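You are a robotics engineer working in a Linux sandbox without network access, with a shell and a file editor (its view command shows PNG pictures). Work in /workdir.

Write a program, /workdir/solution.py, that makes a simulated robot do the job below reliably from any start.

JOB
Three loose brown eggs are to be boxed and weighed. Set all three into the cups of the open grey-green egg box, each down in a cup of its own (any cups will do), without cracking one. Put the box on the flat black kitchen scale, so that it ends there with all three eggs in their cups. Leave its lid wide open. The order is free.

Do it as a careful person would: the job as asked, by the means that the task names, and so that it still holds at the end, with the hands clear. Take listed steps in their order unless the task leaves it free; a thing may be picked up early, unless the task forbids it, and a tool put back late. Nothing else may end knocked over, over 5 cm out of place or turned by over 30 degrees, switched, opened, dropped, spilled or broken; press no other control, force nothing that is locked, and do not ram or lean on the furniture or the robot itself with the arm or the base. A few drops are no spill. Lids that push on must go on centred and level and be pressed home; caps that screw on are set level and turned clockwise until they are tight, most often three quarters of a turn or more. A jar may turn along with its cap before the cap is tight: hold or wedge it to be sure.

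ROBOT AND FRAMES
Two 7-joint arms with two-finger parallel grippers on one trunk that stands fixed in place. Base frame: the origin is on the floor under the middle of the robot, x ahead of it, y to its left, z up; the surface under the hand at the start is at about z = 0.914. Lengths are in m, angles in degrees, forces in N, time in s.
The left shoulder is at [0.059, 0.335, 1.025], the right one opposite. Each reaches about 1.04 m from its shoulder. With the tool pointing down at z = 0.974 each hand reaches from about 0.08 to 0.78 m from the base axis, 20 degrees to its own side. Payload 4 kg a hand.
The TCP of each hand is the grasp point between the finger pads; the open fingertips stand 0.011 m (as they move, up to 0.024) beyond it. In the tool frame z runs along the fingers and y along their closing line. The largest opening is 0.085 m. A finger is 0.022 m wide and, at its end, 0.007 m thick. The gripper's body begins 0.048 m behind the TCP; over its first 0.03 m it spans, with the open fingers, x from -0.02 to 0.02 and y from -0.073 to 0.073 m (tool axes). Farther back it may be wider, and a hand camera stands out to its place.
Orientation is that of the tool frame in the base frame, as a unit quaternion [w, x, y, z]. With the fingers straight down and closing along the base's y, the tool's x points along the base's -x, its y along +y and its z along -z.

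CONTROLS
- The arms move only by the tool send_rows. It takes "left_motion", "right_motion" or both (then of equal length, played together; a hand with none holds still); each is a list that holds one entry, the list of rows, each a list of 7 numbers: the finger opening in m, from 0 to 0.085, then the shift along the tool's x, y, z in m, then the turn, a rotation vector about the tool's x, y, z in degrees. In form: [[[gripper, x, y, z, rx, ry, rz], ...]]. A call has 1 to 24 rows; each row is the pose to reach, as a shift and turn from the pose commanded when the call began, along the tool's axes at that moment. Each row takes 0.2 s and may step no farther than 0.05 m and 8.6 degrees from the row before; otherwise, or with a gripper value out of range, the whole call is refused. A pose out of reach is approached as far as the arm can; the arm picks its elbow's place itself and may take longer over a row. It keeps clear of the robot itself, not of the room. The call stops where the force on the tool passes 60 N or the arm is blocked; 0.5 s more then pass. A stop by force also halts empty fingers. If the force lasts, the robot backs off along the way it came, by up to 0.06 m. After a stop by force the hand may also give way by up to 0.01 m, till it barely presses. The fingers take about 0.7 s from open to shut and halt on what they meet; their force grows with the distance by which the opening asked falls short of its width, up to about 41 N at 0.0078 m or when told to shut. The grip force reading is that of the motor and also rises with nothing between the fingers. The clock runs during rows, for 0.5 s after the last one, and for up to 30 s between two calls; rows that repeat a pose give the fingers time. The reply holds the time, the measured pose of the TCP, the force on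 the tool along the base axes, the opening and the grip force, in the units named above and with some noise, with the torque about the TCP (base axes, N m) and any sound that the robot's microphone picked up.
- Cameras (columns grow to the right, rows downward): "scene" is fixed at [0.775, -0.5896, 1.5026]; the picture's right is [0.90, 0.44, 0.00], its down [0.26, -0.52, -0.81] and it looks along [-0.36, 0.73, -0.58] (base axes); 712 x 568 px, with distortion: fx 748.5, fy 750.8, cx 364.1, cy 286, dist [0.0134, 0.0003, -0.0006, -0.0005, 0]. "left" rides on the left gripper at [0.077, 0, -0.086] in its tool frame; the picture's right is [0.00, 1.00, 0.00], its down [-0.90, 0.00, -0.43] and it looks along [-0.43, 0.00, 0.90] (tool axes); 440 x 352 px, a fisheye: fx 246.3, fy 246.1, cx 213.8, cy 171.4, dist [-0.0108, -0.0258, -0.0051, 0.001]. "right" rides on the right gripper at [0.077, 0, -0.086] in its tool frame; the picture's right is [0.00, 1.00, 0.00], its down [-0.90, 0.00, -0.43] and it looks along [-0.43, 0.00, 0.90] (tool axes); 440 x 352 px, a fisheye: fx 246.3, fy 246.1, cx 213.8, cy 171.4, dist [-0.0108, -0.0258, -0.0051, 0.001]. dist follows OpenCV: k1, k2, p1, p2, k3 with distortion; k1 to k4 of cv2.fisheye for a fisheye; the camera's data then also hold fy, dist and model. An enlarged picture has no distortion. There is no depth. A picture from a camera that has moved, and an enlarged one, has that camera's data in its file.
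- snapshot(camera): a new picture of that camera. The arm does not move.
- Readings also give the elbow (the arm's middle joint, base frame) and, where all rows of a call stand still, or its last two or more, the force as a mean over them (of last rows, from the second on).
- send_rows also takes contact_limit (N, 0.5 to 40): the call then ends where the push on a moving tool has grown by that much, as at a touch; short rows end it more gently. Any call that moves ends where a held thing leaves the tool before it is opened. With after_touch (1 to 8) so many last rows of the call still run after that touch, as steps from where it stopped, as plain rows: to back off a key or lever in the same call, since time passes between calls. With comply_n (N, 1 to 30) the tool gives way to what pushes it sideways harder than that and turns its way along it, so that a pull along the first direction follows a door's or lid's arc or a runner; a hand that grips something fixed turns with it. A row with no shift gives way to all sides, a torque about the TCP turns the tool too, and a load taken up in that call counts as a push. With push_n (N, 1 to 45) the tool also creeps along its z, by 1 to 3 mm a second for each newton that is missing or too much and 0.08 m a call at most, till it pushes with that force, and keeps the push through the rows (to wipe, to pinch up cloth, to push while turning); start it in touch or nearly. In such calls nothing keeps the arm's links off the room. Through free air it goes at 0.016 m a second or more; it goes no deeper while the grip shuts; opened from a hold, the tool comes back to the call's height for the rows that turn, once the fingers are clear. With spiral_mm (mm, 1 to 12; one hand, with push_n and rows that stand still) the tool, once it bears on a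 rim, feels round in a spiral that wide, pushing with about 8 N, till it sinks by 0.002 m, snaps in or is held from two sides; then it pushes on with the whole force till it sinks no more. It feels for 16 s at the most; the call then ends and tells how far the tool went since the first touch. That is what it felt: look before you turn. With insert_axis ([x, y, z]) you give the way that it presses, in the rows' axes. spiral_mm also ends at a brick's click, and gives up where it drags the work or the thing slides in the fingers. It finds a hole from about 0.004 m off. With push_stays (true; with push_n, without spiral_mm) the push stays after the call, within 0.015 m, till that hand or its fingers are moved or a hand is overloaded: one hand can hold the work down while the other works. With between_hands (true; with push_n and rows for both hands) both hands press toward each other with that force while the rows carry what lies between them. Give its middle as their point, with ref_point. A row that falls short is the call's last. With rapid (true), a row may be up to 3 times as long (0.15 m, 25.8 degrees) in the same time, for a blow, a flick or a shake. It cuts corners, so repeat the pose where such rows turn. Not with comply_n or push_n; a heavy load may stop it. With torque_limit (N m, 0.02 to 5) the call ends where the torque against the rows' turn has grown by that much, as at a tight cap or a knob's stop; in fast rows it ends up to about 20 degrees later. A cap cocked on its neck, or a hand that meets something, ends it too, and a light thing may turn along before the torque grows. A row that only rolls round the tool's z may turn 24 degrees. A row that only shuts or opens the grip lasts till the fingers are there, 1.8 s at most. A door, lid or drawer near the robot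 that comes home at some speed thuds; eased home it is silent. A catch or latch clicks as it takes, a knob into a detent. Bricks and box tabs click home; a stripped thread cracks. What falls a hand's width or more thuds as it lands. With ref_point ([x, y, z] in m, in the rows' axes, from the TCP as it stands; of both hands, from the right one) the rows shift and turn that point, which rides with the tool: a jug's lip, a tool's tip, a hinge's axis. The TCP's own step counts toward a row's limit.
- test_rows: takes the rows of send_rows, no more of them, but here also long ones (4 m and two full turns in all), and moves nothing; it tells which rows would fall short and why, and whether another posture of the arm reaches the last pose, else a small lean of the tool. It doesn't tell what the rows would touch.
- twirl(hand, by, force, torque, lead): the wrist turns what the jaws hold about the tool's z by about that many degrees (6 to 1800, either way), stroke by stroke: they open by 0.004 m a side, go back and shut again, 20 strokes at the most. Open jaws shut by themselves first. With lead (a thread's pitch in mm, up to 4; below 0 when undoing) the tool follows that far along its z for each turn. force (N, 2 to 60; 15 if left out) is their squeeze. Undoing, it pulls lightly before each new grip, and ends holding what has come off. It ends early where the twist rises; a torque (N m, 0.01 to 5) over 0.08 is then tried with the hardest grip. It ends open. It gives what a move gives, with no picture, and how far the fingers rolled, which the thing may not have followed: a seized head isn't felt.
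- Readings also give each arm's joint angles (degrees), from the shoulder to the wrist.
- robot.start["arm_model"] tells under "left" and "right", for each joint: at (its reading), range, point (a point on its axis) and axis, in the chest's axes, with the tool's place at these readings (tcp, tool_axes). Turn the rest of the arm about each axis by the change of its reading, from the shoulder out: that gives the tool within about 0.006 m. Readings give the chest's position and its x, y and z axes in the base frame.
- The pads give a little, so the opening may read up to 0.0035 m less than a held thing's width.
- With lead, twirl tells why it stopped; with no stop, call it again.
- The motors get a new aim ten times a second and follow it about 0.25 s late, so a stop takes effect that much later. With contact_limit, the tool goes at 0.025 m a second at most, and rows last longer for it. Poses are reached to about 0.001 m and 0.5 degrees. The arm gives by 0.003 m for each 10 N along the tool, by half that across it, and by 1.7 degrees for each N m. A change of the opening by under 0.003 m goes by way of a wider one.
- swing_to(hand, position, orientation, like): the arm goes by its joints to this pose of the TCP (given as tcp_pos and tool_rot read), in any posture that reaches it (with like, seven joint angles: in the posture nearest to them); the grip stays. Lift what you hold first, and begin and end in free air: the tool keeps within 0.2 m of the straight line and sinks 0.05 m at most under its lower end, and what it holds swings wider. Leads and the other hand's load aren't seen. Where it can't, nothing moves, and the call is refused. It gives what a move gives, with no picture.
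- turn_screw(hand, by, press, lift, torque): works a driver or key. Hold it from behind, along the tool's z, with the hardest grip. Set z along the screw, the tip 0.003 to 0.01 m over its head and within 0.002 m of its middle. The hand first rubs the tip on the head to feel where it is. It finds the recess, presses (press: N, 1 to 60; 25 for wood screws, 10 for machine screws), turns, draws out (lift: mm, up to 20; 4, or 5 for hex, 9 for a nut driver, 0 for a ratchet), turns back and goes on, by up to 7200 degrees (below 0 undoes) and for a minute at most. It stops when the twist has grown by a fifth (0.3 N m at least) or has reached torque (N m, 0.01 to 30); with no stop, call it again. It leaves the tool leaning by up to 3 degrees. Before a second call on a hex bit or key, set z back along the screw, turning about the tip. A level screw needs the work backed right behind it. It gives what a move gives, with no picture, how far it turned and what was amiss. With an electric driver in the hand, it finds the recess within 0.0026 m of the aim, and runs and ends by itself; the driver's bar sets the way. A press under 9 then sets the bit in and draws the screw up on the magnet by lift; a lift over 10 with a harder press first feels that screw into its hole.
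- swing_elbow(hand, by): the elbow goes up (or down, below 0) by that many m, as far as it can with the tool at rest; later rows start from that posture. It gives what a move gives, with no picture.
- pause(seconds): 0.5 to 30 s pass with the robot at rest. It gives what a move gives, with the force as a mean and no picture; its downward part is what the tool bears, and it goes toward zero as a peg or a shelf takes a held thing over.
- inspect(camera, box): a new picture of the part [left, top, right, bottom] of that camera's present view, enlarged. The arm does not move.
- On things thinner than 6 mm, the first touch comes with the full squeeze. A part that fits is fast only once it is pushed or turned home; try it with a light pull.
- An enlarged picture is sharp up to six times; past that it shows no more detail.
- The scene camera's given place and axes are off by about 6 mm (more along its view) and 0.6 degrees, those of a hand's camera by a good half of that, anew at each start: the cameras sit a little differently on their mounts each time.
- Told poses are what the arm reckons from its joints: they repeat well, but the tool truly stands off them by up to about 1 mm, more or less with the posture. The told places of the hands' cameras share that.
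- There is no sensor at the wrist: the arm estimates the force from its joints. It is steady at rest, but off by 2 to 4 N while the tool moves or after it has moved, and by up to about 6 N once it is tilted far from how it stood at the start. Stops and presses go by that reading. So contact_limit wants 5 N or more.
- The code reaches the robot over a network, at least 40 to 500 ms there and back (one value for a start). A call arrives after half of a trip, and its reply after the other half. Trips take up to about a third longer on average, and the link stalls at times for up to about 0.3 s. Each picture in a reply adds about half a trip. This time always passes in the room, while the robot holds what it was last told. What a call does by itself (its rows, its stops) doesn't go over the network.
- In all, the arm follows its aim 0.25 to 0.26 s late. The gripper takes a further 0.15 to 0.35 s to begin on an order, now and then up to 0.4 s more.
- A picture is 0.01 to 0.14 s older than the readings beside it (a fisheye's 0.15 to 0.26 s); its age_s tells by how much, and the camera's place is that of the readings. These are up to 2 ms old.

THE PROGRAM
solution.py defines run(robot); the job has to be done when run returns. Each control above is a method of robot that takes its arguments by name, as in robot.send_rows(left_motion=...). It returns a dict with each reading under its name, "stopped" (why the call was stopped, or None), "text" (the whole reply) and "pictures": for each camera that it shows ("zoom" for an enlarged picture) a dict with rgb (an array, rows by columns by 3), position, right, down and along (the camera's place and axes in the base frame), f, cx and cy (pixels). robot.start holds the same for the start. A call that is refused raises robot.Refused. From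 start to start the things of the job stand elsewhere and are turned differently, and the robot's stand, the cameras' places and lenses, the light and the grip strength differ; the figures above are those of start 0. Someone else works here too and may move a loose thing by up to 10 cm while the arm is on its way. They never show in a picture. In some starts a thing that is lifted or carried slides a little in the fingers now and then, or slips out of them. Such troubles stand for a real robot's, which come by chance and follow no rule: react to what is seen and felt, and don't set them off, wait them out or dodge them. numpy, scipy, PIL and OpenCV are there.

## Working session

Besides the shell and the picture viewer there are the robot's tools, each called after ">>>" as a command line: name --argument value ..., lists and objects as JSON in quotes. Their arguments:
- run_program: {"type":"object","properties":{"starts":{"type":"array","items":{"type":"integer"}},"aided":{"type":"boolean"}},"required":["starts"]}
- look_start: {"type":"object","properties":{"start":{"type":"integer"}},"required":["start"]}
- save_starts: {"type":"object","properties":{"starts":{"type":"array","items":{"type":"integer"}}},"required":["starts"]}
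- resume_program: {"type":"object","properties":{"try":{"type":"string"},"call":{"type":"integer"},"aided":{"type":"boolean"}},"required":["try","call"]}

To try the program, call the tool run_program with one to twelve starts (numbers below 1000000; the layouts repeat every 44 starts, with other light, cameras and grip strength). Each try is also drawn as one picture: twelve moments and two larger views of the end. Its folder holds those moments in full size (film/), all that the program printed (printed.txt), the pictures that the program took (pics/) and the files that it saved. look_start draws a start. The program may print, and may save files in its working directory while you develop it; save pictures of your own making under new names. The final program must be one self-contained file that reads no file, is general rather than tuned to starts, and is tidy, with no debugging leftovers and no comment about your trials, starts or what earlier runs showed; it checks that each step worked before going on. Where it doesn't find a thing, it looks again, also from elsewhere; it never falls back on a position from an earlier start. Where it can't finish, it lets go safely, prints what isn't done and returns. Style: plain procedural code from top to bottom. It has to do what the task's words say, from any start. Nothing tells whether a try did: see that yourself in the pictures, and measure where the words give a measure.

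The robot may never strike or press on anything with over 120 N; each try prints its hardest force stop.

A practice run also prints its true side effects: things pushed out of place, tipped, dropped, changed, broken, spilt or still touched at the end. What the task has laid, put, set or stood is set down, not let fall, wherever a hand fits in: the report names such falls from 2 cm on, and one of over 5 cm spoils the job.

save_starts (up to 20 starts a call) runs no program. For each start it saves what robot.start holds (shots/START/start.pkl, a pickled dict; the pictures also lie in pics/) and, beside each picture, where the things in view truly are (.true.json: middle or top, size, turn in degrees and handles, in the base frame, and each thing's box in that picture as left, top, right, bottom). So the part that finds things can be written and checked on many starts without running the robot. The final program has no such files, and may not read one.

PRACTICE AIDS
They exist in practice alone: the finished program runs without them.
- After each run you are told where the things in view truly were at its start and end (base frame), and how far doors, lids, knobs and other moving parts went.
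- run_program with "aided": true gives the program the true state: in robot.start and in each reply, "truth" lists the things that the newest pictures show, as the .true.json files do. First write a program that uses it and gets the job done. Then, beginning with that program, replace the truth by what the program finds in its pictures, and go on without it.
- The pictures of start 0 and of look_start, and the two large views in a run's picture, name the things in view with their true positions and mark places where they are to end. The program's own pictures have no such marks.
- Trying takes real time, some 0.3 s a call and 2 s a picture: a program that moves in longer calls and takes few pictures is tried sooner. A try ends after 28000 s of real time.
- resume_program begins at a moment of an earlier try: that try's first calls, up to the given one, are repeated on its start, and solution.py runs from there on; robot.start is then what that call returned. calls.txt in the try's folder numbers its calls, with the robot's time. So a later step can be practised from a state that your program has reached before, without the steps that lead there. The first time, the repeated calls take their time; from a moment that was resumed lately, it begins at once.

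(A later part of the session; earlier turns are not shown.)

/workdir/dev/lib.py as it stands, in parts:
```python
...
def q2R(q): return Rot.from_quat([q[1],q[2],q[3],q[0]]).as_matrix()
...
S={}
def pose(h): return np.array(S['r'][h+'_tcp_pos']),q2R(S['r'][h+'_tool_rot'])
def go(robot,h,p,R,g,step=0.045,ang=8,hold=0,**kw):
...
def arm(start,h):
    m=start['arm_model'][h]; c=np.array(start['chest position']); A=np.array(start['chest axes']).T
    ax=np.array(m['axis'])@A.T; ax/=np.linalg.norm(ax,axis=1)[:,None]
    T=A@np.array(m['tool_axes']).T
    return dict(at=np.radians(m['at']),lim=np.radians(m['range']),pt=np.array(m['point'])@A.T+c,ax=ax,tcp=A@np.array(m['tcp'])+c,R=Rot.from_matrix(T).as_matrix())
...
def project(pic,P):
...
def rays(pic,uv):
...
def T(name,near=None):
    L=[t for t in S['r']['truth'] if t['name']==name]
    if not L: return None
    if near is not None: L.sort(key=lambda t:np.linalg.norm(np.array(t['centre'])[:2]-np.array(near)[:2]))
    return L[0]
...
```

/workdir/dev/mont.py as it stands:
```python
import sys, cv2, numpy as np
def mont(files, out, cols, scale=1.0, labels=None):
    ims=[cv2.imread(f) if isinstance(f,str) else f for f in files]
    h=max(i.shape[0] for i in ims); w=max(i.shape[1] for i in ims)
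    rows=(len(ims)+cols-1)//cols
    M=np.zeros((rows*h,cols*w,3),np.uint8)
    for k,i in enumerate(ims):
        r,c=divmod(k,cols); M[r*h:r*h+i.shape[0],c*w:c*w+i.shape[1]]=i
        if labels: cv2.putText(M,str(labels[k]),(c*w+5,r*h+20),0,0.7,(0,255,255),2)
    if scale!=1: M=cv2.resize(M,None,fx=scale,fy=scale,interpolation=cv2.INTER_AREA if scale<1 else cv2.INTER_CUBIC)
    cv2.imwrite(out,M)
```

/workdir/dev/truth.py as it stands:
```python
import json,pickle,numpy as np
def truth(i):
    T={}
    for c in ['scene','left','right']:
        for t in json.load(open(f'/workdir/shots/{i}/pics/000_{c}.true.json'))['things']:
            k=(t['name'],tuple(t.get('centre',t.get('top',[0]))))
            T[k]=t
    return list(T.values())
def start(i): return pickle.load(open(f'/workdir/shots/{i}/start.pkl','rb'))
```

```bash
cd /workdir/dev; cat > col.py <<'E'
from lib import *
from truth import *
from mont import mont
rows=[];ims=[]
for i in range(44):
    s=start(i); T_=truth(i)
    for c in ('left','right','scene'):
        pic=s['pictures'][c]; L=np.log(cv2.GaussianBlur(pic['rgb'].astype(np.float32),(0,0),1)+4)
        F=np.stack([L[...,0]-L[...,1],L[...,1]-L[...,2],L[...,1]],-1)
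        H,W=F.shape[:2]
        g=np.stack(np.meshgrid(np.arange(0.42,0.8,0.01),np.arange(-0.33,0.12,0.01),[0.914]),-1).reshape(-1,3)
        uv=project(pic,g).astype(int); ok=(uv>=0).all(1)&(uv[:,0]<W)&(uv[:,1]<H)
        v=F[uv[ok,1],uv[ok,0]]; ref=np.median(v[v[:,2]>np.percentile(v[:,2],60)],0)
        def at(P):
            u=project(pic,P).astype(int)
            return F[u[1],u[0]]-ref if 20<u[0]<W-20 and 5<u[1]<(200 if c!='scene' else H-5) else None
        for t in T_:
            if t['name'] in('egg','egg box lid','kitchen scale','egg box'):
                x=at(t['centre'])
                if x is not None: rows.append((t['name'],c=='scene',*x))
        rows.append(('ref',c=='scene',*ref))
        if c=='right' and i%4==1:
            D=F-ref; ims+=[pic['rgb'][...,::-1],np.clip(np.stack([128+D[...,1]*400,128-D[...,0]*600,128+D[...,0]*600],-1),0,255).astype(np.uint8)]
for n in('ref','egg','egg box lid','egg box','kitchen scale'):
    for sc in(False,True):
        A=np.array([r[2:] for r in rows if r[0]==n and r[1]==sc]); print(n,'scene' if sc else 'hand',len(A),np.round(np.percentile(A,[2,15,50,85,98],axis=0).T,2).tolist())
mont(ims[:12],'a.png',4)
E
python3 col.py
```

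```text
ref hand 88 [[-0.0, 0.02, 0.06, 0.08, 0.12], [0.0, 0.08, 0.11, 0.15, 0.17], [5.2, 5.32, 5.39, 5.5, 5.56]]
ref scene 44 [[0.04, 0.07, 0.09, 0.12, 0.13], [0.11, 0.13, 0.15, 0.18, 0.2], [5.06, 5.09, 5.19, 5.29, 5.43]]
egg hand 106 [[0.11, 0.14, 0.19, 0.22, 0.27], [0.18, 0.19, 0.22, 0.26, 0.31], [-0.49, -0.33, -0.21, -0.13, -0.08]]
egg scene 132 [[0.06, 0.16, 0.19, 0.21, 0.23], [0.08, 0.18, 0.21, 0.24, 0.28], [-0.85, -0.55, -0.31, -0.18, -0.09]]
egg box lid hand 11 [[-0.05, -0.04, -0.02, -0.01, 0.03], [0.06, 0.07, 0.08, 0.11, 0.18], [-0.41, -0.35, -0.31, -0.26, -0.2]]
egg box lid scene 32 [[-0.1, -0.09, -0.07, -0.05, -0.0], [0.01, 0.02, 0.04, 0.06, 0.15], [-0.71, -0.38, -0.23, -0.13, -0.09]]
egg box hand 14 [[-0.06, -0.05, -0.03, -0.01, 0.04], [0.05, 0.07, 0.08, 0.1, 0.17], [-1.15, -1.06, -0.93, -0.81, -0.61]]
egg box scene 44 [[-0.13, -0.1, -0.07, -0.06, -0.04], [0.01, 0.02, 0.03, 0.06, 0.11], [-1.35, -1.06, -0.8, -0.56, -0.31]]Traceback (most recent call last):
  File "/workdir/dev/col.py", line 26, in <module>
    A=np.array([r[2:] for r in rows if r[0]==n and r[1]==sc]); print(n,'scene' if sc else 'hand',len(A),np.round(np.percentile(A,[2,15,50,85,98],axis=0).T,2).tolist())
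                                                                                                                 ~~~~~~~~~~~~~^^^^^^^^^^^^^^^^^^^^^^^^^^
    return _quantile_unchecked(
        a, q, axis, out, overwrite_input, method, keepdims, weights)
    return _ureduce(a,
                    func=_quantile_ureduce_func,
    ...<5 lines>...
                    overwrite_input=overwrite_input,
                    method=method)
    r = func(a, **kwargs)
    result = _quantile(arr,
                       quantiles=q,
    ...<2 lines>...
                       out=out,
                       weights=wgt)
    slices_having_nans = np.isnan(arr[-1, ...])
                                  ~~~^^^^^^^^^
IndexError: index -1 is out of bounds for axis 0 with size 0
```

View /workdir/dev/a.png

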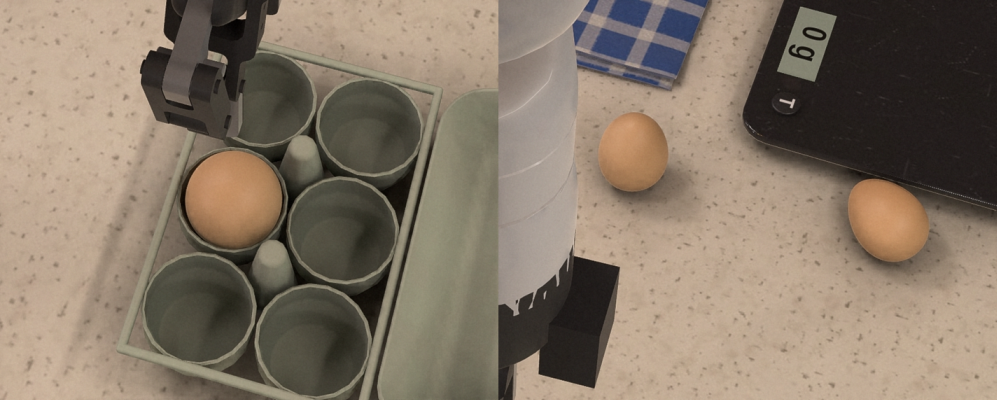

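```bash
cd /workdir/dev; sed -i "s/for n in('ref','egg','egg box lid','egg box','kitchen scale'):/for n in():/" col.py; python3 col.py
```

```text
(no output)
```

View /workdir/dev/a.png

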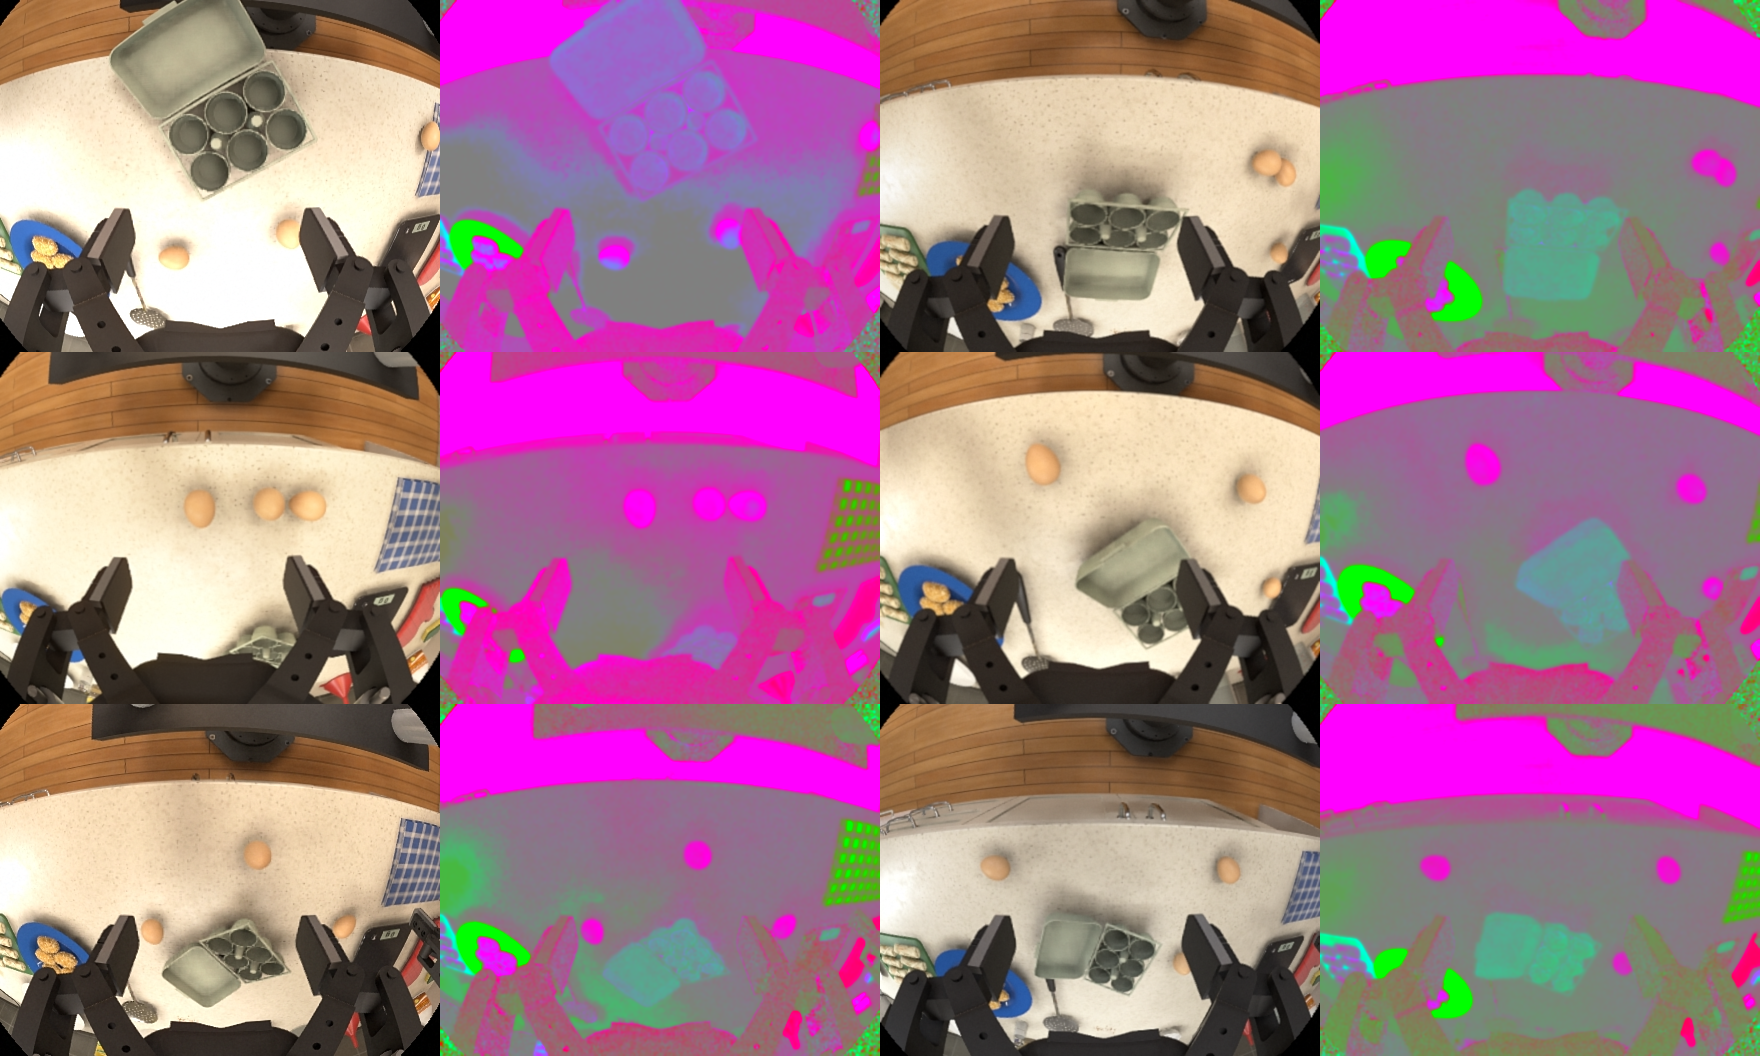

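```bash
cd /workdir/dev; cat > fing.py <<'E'
from lib import *
from truth import *
A=[]
for i in range(44):
    s=start(i)
    for c in('left','right'): A.append(s['pictures'][c]['rgb'][...,1].astype(float))
A=np.array(A); med=np.median(A,0)
pic=dict(s['pictures']['left']); R=q2R(s['left_tool_rot']); p=np.array(s['left_tcp_pos'])
pic['position']=R.T@(pic['position']-p)
for k in('right','down','along'): pic[k]=R.T@pic[k]
print({k:pic[k] for k in('position','right','down','along')})
for i in range(0,44,9):
    s=start(i);c='right';R=q2R(s[c+'_tool_rot']); print(R.T@(s['pictures'][c]['position']-s[c+'_tcp_pos']),R.T@s['pictures'][c]['along'],s['pictures'][c]['cx'],s['pictures'][c]['cy'])
k=6
ims=[]
for im in (med,A[1]):
    im=cv2.resize(im[190:352,0:230],None,fx=k,fy=k,interpolation=cv2.INTER_CUBIC); im=cv2.cvtColor((255*np.clip(im/255,0,1)**0.6).astype(np.uint8),cv2.COLOR_GRAY2BGR)
    for x in(-0.011,0.011):
        for y in(-0.0425,-0.0495):
            for z in(0.011,-0.0265):
                u=(project(pic,[x,y,z])-[0,190]+0.5)*k; cv2.circle(im,tuple(u.astype(int)),3,(0,0,255),-1)
    for u in range(0,230,20): cv2.putText(im,str(u),(u*k,12),0,0.5,(255,0,0),1); cv2.line(im,(u*k+3,0),(u*k+3,20),(255,0,0))
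    for v in range(200,352,20): cv2.putText(im,str(v),(0,(v-190)*k),0,0.5,(255,0,0),1); cv2.line(im,(0,(v-190)*k+3),(20,(v-190)*k+3),(255,0,0))
    ims.append(im)
cv2.imwrite('a.png',ims[0])
E
python3 fing.py
```

```text
{'position': array([ 0.07730019,  0.0001902 , -0.08619962]), 'right': array([0.0019   , 0.9999998, 0.0016   ]), 'down': array([-0.90339868,  0.00242199, -0.42879736]), 'along': array([-4.28798356e-01, -5.56008220e-04,  9.03403288e-01])}
[ 7.75e-02  1.00e-04 -8.59e-02] [-4.299e-01  5.000e-04  9.029e-01] 213.8 171.4
[ 0.07685503  0.00105406 -0.08590811] [-4.29593486e-01  6.37206514e-04  9.03025587e-01] 213.8 171.4
[ 0.0772     -0.0010722  -0.08609803] [-0.4318     0.001604   0.9019986] 213.8 171.4
[ 0.07660142  0.0007182  -0.08569858] [-4.31099542e-01 -2.42200916e-04  9.02200458e-01] 213.8 171.4
[ 0.0757 -0.0007 -0.086 ] [-4.288e-01 -7.000e-04  9.034e-01] 213.8 171.4
```

View /workdir/dev/a.png

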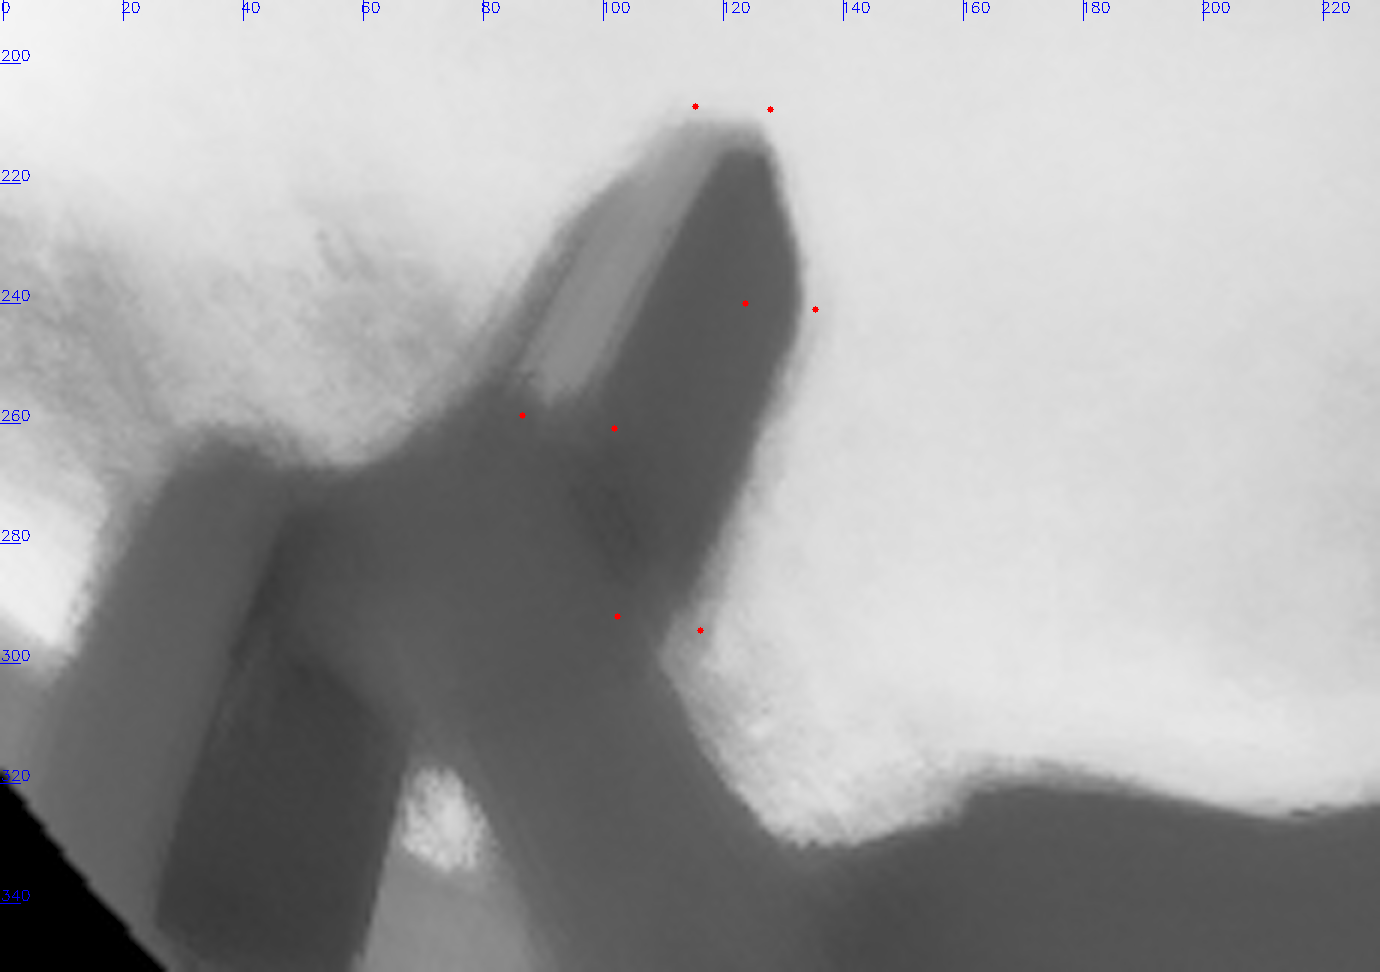

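```bash
mkdir -p /workdir/dev/src; cd /workdir/dev; cat > fing2.py <<'E'
from lib import *
from truth import *
from scipy.optimize import least_squares
from scipy.ndimage import map_coordinates
P=[]
for i in range(44):
    s=start(i)
    for c in('left','right'):
        pic=dict(s['pictures'][c]); R=q2R(s[c+'_tool_rot']); p=np.array(s[c+'_tcp_pos'])
        pic['position']=R.T@(pic['position']-p)
        for k in('right','down','along'): pic[k]=R.T@pic[k]
        pic['g']=cv2.GaussianBlur(pic['rgb'][...,1].astype(np.float32),(0,0),0.6); P.append(pic)
nom=dict(P[0]); 
for k in('position','right','down','along'): nom[k]=np.mean([p[k] for p in P],0)
print(nom['position'],nom['along'],np.std([p['position'] for p in P],0))
def hit(uv,ax,val):
    d=rays(nom,uv); return nom['position']+d*(val-nom['position'][ax])/d[ax]
# dark side lies to the right when walking a->b in the picture (y<0 half)
SEG=np.array([[hit(a,ax,v),hit(b,ax,v)] for a,b,ax,v in [
 ((128,214),(132,233),1,-0.0425),((131,248),(116,287),1,-0.0425),((115,209.5),(124,209.5),0,0.009),
 ((102,252),(117,220),1,-0.0425),((112,304),(120,319),0,-0.017),((167,319),(188,321),2,-0.048),((196,322),(210,325),2,-0.048),
 ((81,247),(95,225),0,0.007),((15,294),(26,271),0,0.013)]])
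def both(SEG): return np.concatenate([SEG,SEG[:,::-1]*[1,-1,1]])
tt=np.linspace(0,1,7)
def moved(pic,x):
    q=dict(pic); Rr=Rot.from_rotvec(x[3:]).as_matrix(); q['position']=pic['position']+x[:3]
    for k in('right','down','along'): q[k]=Rr@pic[k]
    return q
def fit(pic,SEG):
    S2=both(SEG); pts=(S2[:,:1]+(S2[:,1:]-S2[:,:1])*tt[:,None]).reshape(-1,3); dr=np.repeat(S2[:,1]-S2[:,0],len(tt),0)
    x=np.zeros(6)
    for reach in(14,7,3,2):
        q=moved(pic,x); uv=project(q,pts); t=project(q,pts+0.01*dr)-uv; t/=np.linalg.norm(t,axis=1)[:,None]; n=np.c_[t[:,1],-t[:,0]]
        o=np.arange(-reach-1,reach+1.01,0.25); W=uv[:,None]+o[:,None]*n[:,None]
        v=map_coordinates(pic['g'],[W[...,1],W[...,0]],order=1,mode='nearest')
        g=v[:,8:]-v[:,:-8]; sc=g/(v[:,:-8]+10) if reach>3 else g
        k=sc.argmax(1); e=o[4:-4][k]; ok=(g.max(1)>12)&(k>0)&(k<g.shape[1]-1)
        tg=uv+e[:,None]*n
        f=lambda x:np.r_[(((project(moved(pic,x),pts)-tg)*n).sum(1))*ok/(0.12*reach+0.1),x[:3]/0.008,x[3:]/0.01]
        r=least_squares(f,x,loss='cauchy',x_scale=[1e-3]*3+[5e-3]*3); x=r.x
    res=((project(moved(pic,x),pts)-tg)*n).sum(1); res[~ok]=np.nan
    return x,res.reshape(len(S2),-1),n.reshape(len(S2),-1,2)
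for it in range(5):
    F=[fit(p,SEG) for p in P]; X=np.array([f[0] for f in F]); Rs=np.array([f[1] for f in F]); N=len(SEG)
    good=np.mean(np.abs(Rs)<0.5,(1,2)); m=np.median(X,0)
    print(it,'inl',np.round(np.percentile(good,[0,5,25,50]),2),'med',np.round(m*1000,2),'sd',np.round(X.std(0)*1000,2),'seg rms',np.round(np.nanmedian(np.abs(Rs),(0,2))[:N],2))
    Rm=np.nanmedian(np.concatenate([Rs[:,:N],Rs[:,N:,::-1]]),0); nn=np.mean([f[2] for f in F],0)[:N]
    c=moved(nom,m)
    for j in range(N):
        a=np.polyfit(tt,Rm[j],1)
        for e,t in((0,0),(1,1)):
            uv=project(c,SEG[j,e])-np.polyval(a,t)*nn[j,-e]; d=np.linalg.norm(SEG[j,e]-c['position'])
            SEG[j,e]=nom['position']+rays(nom,uv)*d
print(np.round(SEG.reshape(-1,6)*1000,2).tolist())
T_=np.array([p['position'] for p in P])-nom['position']; print('corr told vs corr',[round(np.corrcoef(T_[:,k],X[:,k])[0,1],2) for k in range(3)])
print(np.round(np.percentile(X*1000,[0,16,50,84,100],axis=0),1))
E
time python3 fing2.py
```

```text
[ 7.68443946e-02  1.95353066e-06 -8.59686739e-02] [-4.30295779e-01  2.53869258e-05  9.02694811e-01] [0.00059938 0.00057296 0.0005038 ]
0 inl [0.21 0.33 0.4  0.44] med [ 0.2   0.59 -0.37  7.38  4.53  4.72] sd [ 2.66  2.97  3.36 16.05 12.65 16.79] seg rms [0.28 0.84 0.13 0.35 0.7  0.42 0.33 1.3  0.3 ]
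1 inl [0.33 0.42 0.6  0.65] med [-0.49  0.41  0.26 -2.27  1.59 -0.87] sd [ 2.73  2.63  3.76  6.36  9.76 14.49] seg rms [0.23 0.32 0.16 0.25 1.06 0.25 0.21 0.79 0.2 ]
2 inl [0.26 0.52 0.6  0.63] med [ 0.85  0.06  0.06 -0.28 -1.68 -0.94] sd [ 2.66  2.28  3.62  5.37  8.78 11.  ] seg rms [0.47 0.32 0.32 0.19 0.3  0.24 0.21 0.18 0.31]
3 inl [0.28 0.61 0.7  0.73] med [ 0.31  0.29 -0.25 -1.46 -0.63 -0.58] sd [ 2.75  2.38  3.91  8.72 10.43  9.86] seg rms [0.27 0.23 0.3  0.2  0.38 0.23 0.22 0.22 0.2 ]
4 inl [0.25 0.57 0.64 0.67] med [ 0.67  0.24 -0.05 -1.61 -2.24 -0.85] sd [ 2.54  2.34  3.84  5.04  6.27 10.82] seg rms [0.44 0.25 0.31 0.19 0.26 0.24 0.21 0.18 0.28]
[[6.32, -43.01, 9.9, -5.53, -42.82, 9.47], [-10.98, -43.39, 3.02, -10.37, -42.93, -24.05], [7.7, -51.5, 11.97, 7.45, -46.56, 12.14], [11.83, -44.06, -23.92, 12.39, -43.71, -3.9], [-18.74, -47.84, -28.73, -18.7, -41.64, -35.95], [7.9, -15.47, -47.83, 7.55, -9.12, -47.64], [6.98, -6.76, -47.82, 5.05, -2.59, -47.91], [4.49, -58.6, -16.18, 4.74, -58.42, 0.3], [11.44, -73.2, -54.51, 11.65, -74.66, -41.7]]
corr told vs corr [np.float64(-0.35), np.float64(-0.08), np.float64(-0.11)]
[[ -6.   -5.   -9.7 -14.6 -29.3 -32.6]
 [ -2.1  -1.9  -4.3  -5.9  -7.7  -4.8]
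 [  0.7   0.2  -0.   -1.6  -2.2  -0.8]
 [  2.2   2.2   3.5   3.6   2.2   3.4]
 [  8.5  10.9   8.8   9.5  12.4  84.6]]
real	0m8.477s
user	0m8.295s
sys	0m0.236s
```

```bash
cd /workdir; ls; ls dev; wc -l dev/*.py; cat dev/lib.py | head -400
```

```text
dev
pics
runs
shots
solution.py
start0
a.png
b.png
cam.py
col.py
emu.py
fing.py
fing2.py
geo.py
grid.py
help0.py
help1.py
help2.py
kin.py
lib.py
lib0.py
m0.png
m12.png
m24.png
m36.png
mont.py
src
truth.py
   34 dev/cam.py
   27 dev/col.py
   22 dev/emu.py
   25 dev/fing.py
   56 dev/fing2.py
   30 dev/geo.py
   23 dev/grid.py
   13 dev/help0.py
   17 dev/help1.py
   25 dev/help2.py
   30 dev/kin.py
  142 dev/lib.py
   23 dev/lib0.py
   11 dev/mont.py
    9 dev/truth.py
  487 total
import numpy as np, pickle, time
from scipy.spatial.transform import Rotation as Rot
def q2R(q): return Rot.from_quat([q[1],q[2],q[3],q[0]]).as_matrix()
def R2q(R):
    q=Rot.from_matrix(R).as_quat(); return [float(q[3]),float(q[0]),float(q[1]),float(q[2])]
DOWN=np.diag([-1.,1,-1])
def Rz(a): return Rot.from_euler('z',a,degrees=True).as_matrix()
def Ry(a): return Rot.from_euler('y',a,degrees=True).as_matrix()
def Rx(a): return Rot.from_euler('x',a,degrees=True).as_matrix()
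S={}
def pose(h): return np.array(S['r'][h+'_tcp_pos']),q2R(S['r'][h+'_tool_rot'])
def go(robot,h,p,R,g,step=0.045,ang=8,hold=0,**kw):
    while True:
        p0,R0=pose(h)
        d=R0.T@(np.array(p)-p0); w=Rot.from_matrix(R0.T@R).as_rotvec(degrees=True)
        n=max(1,int(np.ceil(max(np.linalg.norm(d)/step,np.linalg.norm(w)/ang))))
        m=min(n,24-hold)
        rows=[[g,*map(float,d*k/n),*map(float,w*k/n)] for k in range(1,m+1)]
        rows+=[rows[-1]]*hold
        t=time.time()
        r=robot.send_rows(**{h+'_motion':[rows]},**kw); S['r']=r
        print('go',h,np.round(p,4),'->',r[h+'_tcp_pos'],'F',r[h+'_wrist_force'],'gap',r[h+'_finger_gap'],r[h+'_grasp_force'],r['stopped'],list(r['pictures']),'clk',r['clock'],round(time.time()-t,1))
        if m==n or r['stopped']: return r
def rodr(axis, ang):
    x,y,z=axis; K=np.array([[0,-z,y],[z,0,-x],[-y,x,0]])
    return np.eye(3)+np.sin(ang)*K+(1-np.cos(ang))*K@K
def arm(start,h):
    m=start['arm_model'][h]; c=np.array(start['chest position']); A=np.array(start['chest axes']).T
    ax=np.array(m['axis'])@A.T; ax/=np.linalg.norm(ax,axis=1)[:,None]
    T=A@np.array(m['tool_axes']).T
    return dict(at=np.radians(m['at']),lim=np.radians(m['range']),pt=np.array(m['point'])@A.T+c,ax=ax,tcp=A@np.array(m['tcp'])+c,R=Rot.from_matrix(T).as_matrix())
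def fk(m,q):
    R=np.eye(3); t=np.zeros(3); P=np.empty((7,3)); X=np.empty((7,3))
    for i in range(7):
        P[i]=R@m['pt'][i]+t; X[i]=R@m['ax'][i]
        r=rodr(m['ax'][i],q[i]-m['at'][i])
        t=t+R@(m['pt'][i]-r@m['pt'][i]); R=R@r
    return R@m['tcp']+t,R@m['R'],P,X
def ik(m,p,R,q0,margin=4,it=60):
    q=np.array(q0,float); lo=m['lim'][:,0]+np.radians(margin); hi=m['lim'][:,1]-np.radians(margin)
    for k in range(it):
        t,Rq,P,X=fk(m,q)
        e=np.r_[p-t,0.3*Rot.from_matrix(R@Rq.T).as_rotvec()]
        if np.linalg.norm(e)<3e-4: return q
        J=np.vstack([np.cross(X,t-P).T,0.3*X.T])
        free=np.ones(7,bool)
        for _ in range(3):
            Jf=J*free; dq=Jf.T@np.linalg.solve(Jf@Jf.T+1e-4*np.eye(6),e)
            bad=((q<=lo)&(dq<0))|((q>=hi)&(dq>0))
            if not bad.any(): break
            free&=~bad
        q=np.clip(q+dq*min(1,0.4/max(1e-9,abs(dq).max())),lo,hi)
    return None
import cv2
def project(pic,P):
    P=np.asarray(P,float)-pic['position']
    x,y,z=P@pic['right'],P@pic['down'],P@pic['along']
    k=pic.get('dist'); model=pic.get('model')
    if model=='fisheye':
        r=np.hypot(x,y)+1e-12; t=np.arctan2(r,z); t2=t*t
        s=t*(1+t2*(k[0]+t2*(k[1]+t2*(k[2]+t2*k[3]))))/r; u,v=x*s,y*s
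    else:
        u,v=x/z,y/z
        if k is not None:
            r2=u*u+v*v; s=1+r2*(k[0]+r2*(k[1]+r2*k[4]))
            u,v=u*s+2*k[2]*u*v+k[3]*(r2+2*u*u),v*s+k[2]*(r2+2*v*v)+2*k[3]*u*v
    return np.stack([pic['f']*u+pic['cx'],pic.get('fy',pic['f'])*v+pic['cy']],-1)
def rays(pic,uv):
    uv=np.asarray(uv,float)
    a=(uv[...,0]-pic['cx'])/pic['f']; b=(uv[...,1]-pic['cy'])/pic.get('fy',pic['f'])
    k=pic.get('dist')
    if pic.get('model')=='fisheye':
        r=np.hypot(a,b)+1e-12; t=r.copy()
        for _ in range(12):
            t2=t*t; t=r/(1+t2*(k[0]+t2*(k[1]+t2*(k[2]+t2*k[3]))))
        x,y,z=a/r*np.sin(t),b/r*np.sin(t),np.cos(t)
    else:
        x,y=a,b
        if k is not None:
            for _ in range(6):
                r2=x*x+y*y; s=1+r2*(k[0]+r2*(k[1]+r2*k[4]))
                x,y=(a-2*k[2]*x*y-k[3]*(r2+2*x*x))/s,(b-k[2]*(r2+2*y*y)-2*k[3]*x*y)/s
        z=np.ones_like(x)
    d=x[...,None]*pic['right']+y[...,None]*pic['down']+z[...,None]*pic['along']
    return d/np.linalg.norm(d,axis=-1,keepdims=True)
def on_plane(pic,uv,z):
    d=rays(pic,uv); return pic['position']+d*((z-pic['position'][2])/d[...,2:3])
def swing(robot,h,p,R,like=None):
    kw={} if like is None else dict(like=[float(x) for x in like])
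    t=time.time()
    try: r=robot.swing_to(hand=h,position=[float(x) for x in p],orientation=R2q(R),**kw)
    except robot.Refused as e:
        print('refused',e); return None
    S['r']=r
    print('swing',h,np.round(p,3),r[h+'_tcp_pos'],r[h+'_joint angles'],r['stopped'],r['clock'],round(time.time()-t,1)); return r
def zoom_at(robot,cam,pic,P,rad):
    c=project(pic,P); w=rad/np.linalg.norm(np.array(P)-pic['position'])*pic['f']
    H,W=pic['rgb'].shape[:2]
    box=[int(max(0,c[0]-w)),int(max(0,c[1]-w)),int(min(W,c[0]+w)),int(min(H,c[1]+w))]
    r=robot.inspect(camera=cam,box=box); return r
def T(name,near=None):
    L=[t for t in S['r']['truth'] if t['name']==name]
    if not L: return None
    if near is not None: L.sort(key=lambda t:np.linalg.norm(np.array(t['centre'])[:2]-np.array(near)[:2]))
    return L[0]
def show(name,near=None):
    t=T(name,near); print('   ',name,None if t is None else {k:t[k] for k in('centre','yaw','tilt','now') if k in t})
def extra(r):
    for l in r['text'].split('\n'):
        if not any(l.startswith(k) for k in('clock','left_','right_','chest','left joints','right joints')): print('   TEXT',l)
_go=go
def go(robot,h,p,R,g,**kw):
    r=_go(robot,h,p,R,g,**kw); extra(r); return r
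def boxpose():
    t=T('egg box'); R=Rz(t['yaw'])@Rx(-t['tilt']); return np.array(t['centre'])-R[:,2]*0.017,R
def tool(az,tilt,cam_up=True):
    return Rz(az)@Ry(-tilt)@(Rz(180) if cam_up else np.eye(3))@DOWN
def axes(v):
    v=np.asarray(v,float); z=np.zeros_like(v[...,0])
    return (Rot.from_rotvec(np.stack([v[...,4],-v[...,3],z],-1),degrees=True)*Rot.from_rotvec(np.stack([z,z,v[...,5]],-1),degrees=True)).as_matrix()@DOWN
def vec(p,R,near=0):
    d=R[:,2]; t=np.degrees(np.arccos(np.clip(-d[2],-1,1)))*d[:2]/max(1e-9,np.hypot(*d[:2]))
    M=Rot.from_rotvec([t[1],-t[0],0],degrees=True).as_matrix().T@R@DOWN
    s=np.degrees(np.arctan2(M[1,0],M[0,0]))
    return np.r_[p,t,near+(s-near+180)%360-180]
LOG=[]
def mv(robot,h,p,R,g,dspin=0,step=0.045,ang=8,hold=0,quiet=False,**kw):
    a=vec(*pose(h)); b=vec(p,R,a[5]+dspin)
    n=max(1,int(np.ceil(max(np.linalg.norm((b-a)[:3])/step,np.linalg.norm((b-a)[3:])/ang))))
    V=np.array([a+(b-a)*k/n for k in range(1,n+1)]+[b]*hold)
    for i in range(0,len(V),20):
        p0,R0=pose(h); W=V[i:i+20]
        rows=[[g,*map(float,R0.T@(v[:3]-p0)),*map(float,Rot.from_matrix(R0.T@axes(v)).as_rotvec(degrees=True))] for v in W]
        q0=S['r'][h+'_joint angles']; t=time.time()
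        r=robot.send_rows(**{h+'_motion':[rows]},**kw); S['r']=r
        LOG.append((h,q0,W,r[h+'_joint angles'])); pickle.dump(LOG,open('log.pkl','wb'))
        if not quiet: print('mv',h,np.round(W[-1,:3],4),r[h+'_tcp_pos'],r[h+'_wrist_force'],r[h+'_finger_gap'],r[h+'_grasp_force'],[int(x) for x in r[h+'_joint angles']],r['clock'])
        extra(r)
        if r['stopped']: break
    return r
def rel(near):
    o,Rb=boxpose(); e=T('egg',near); print('    egg in box',np.round(Rb.T@(np.array(e['centre'])-o),4),e['yaw'],e['tilt'],'box',T('egg box')['centre'],T('egg box')['tilt'])
```

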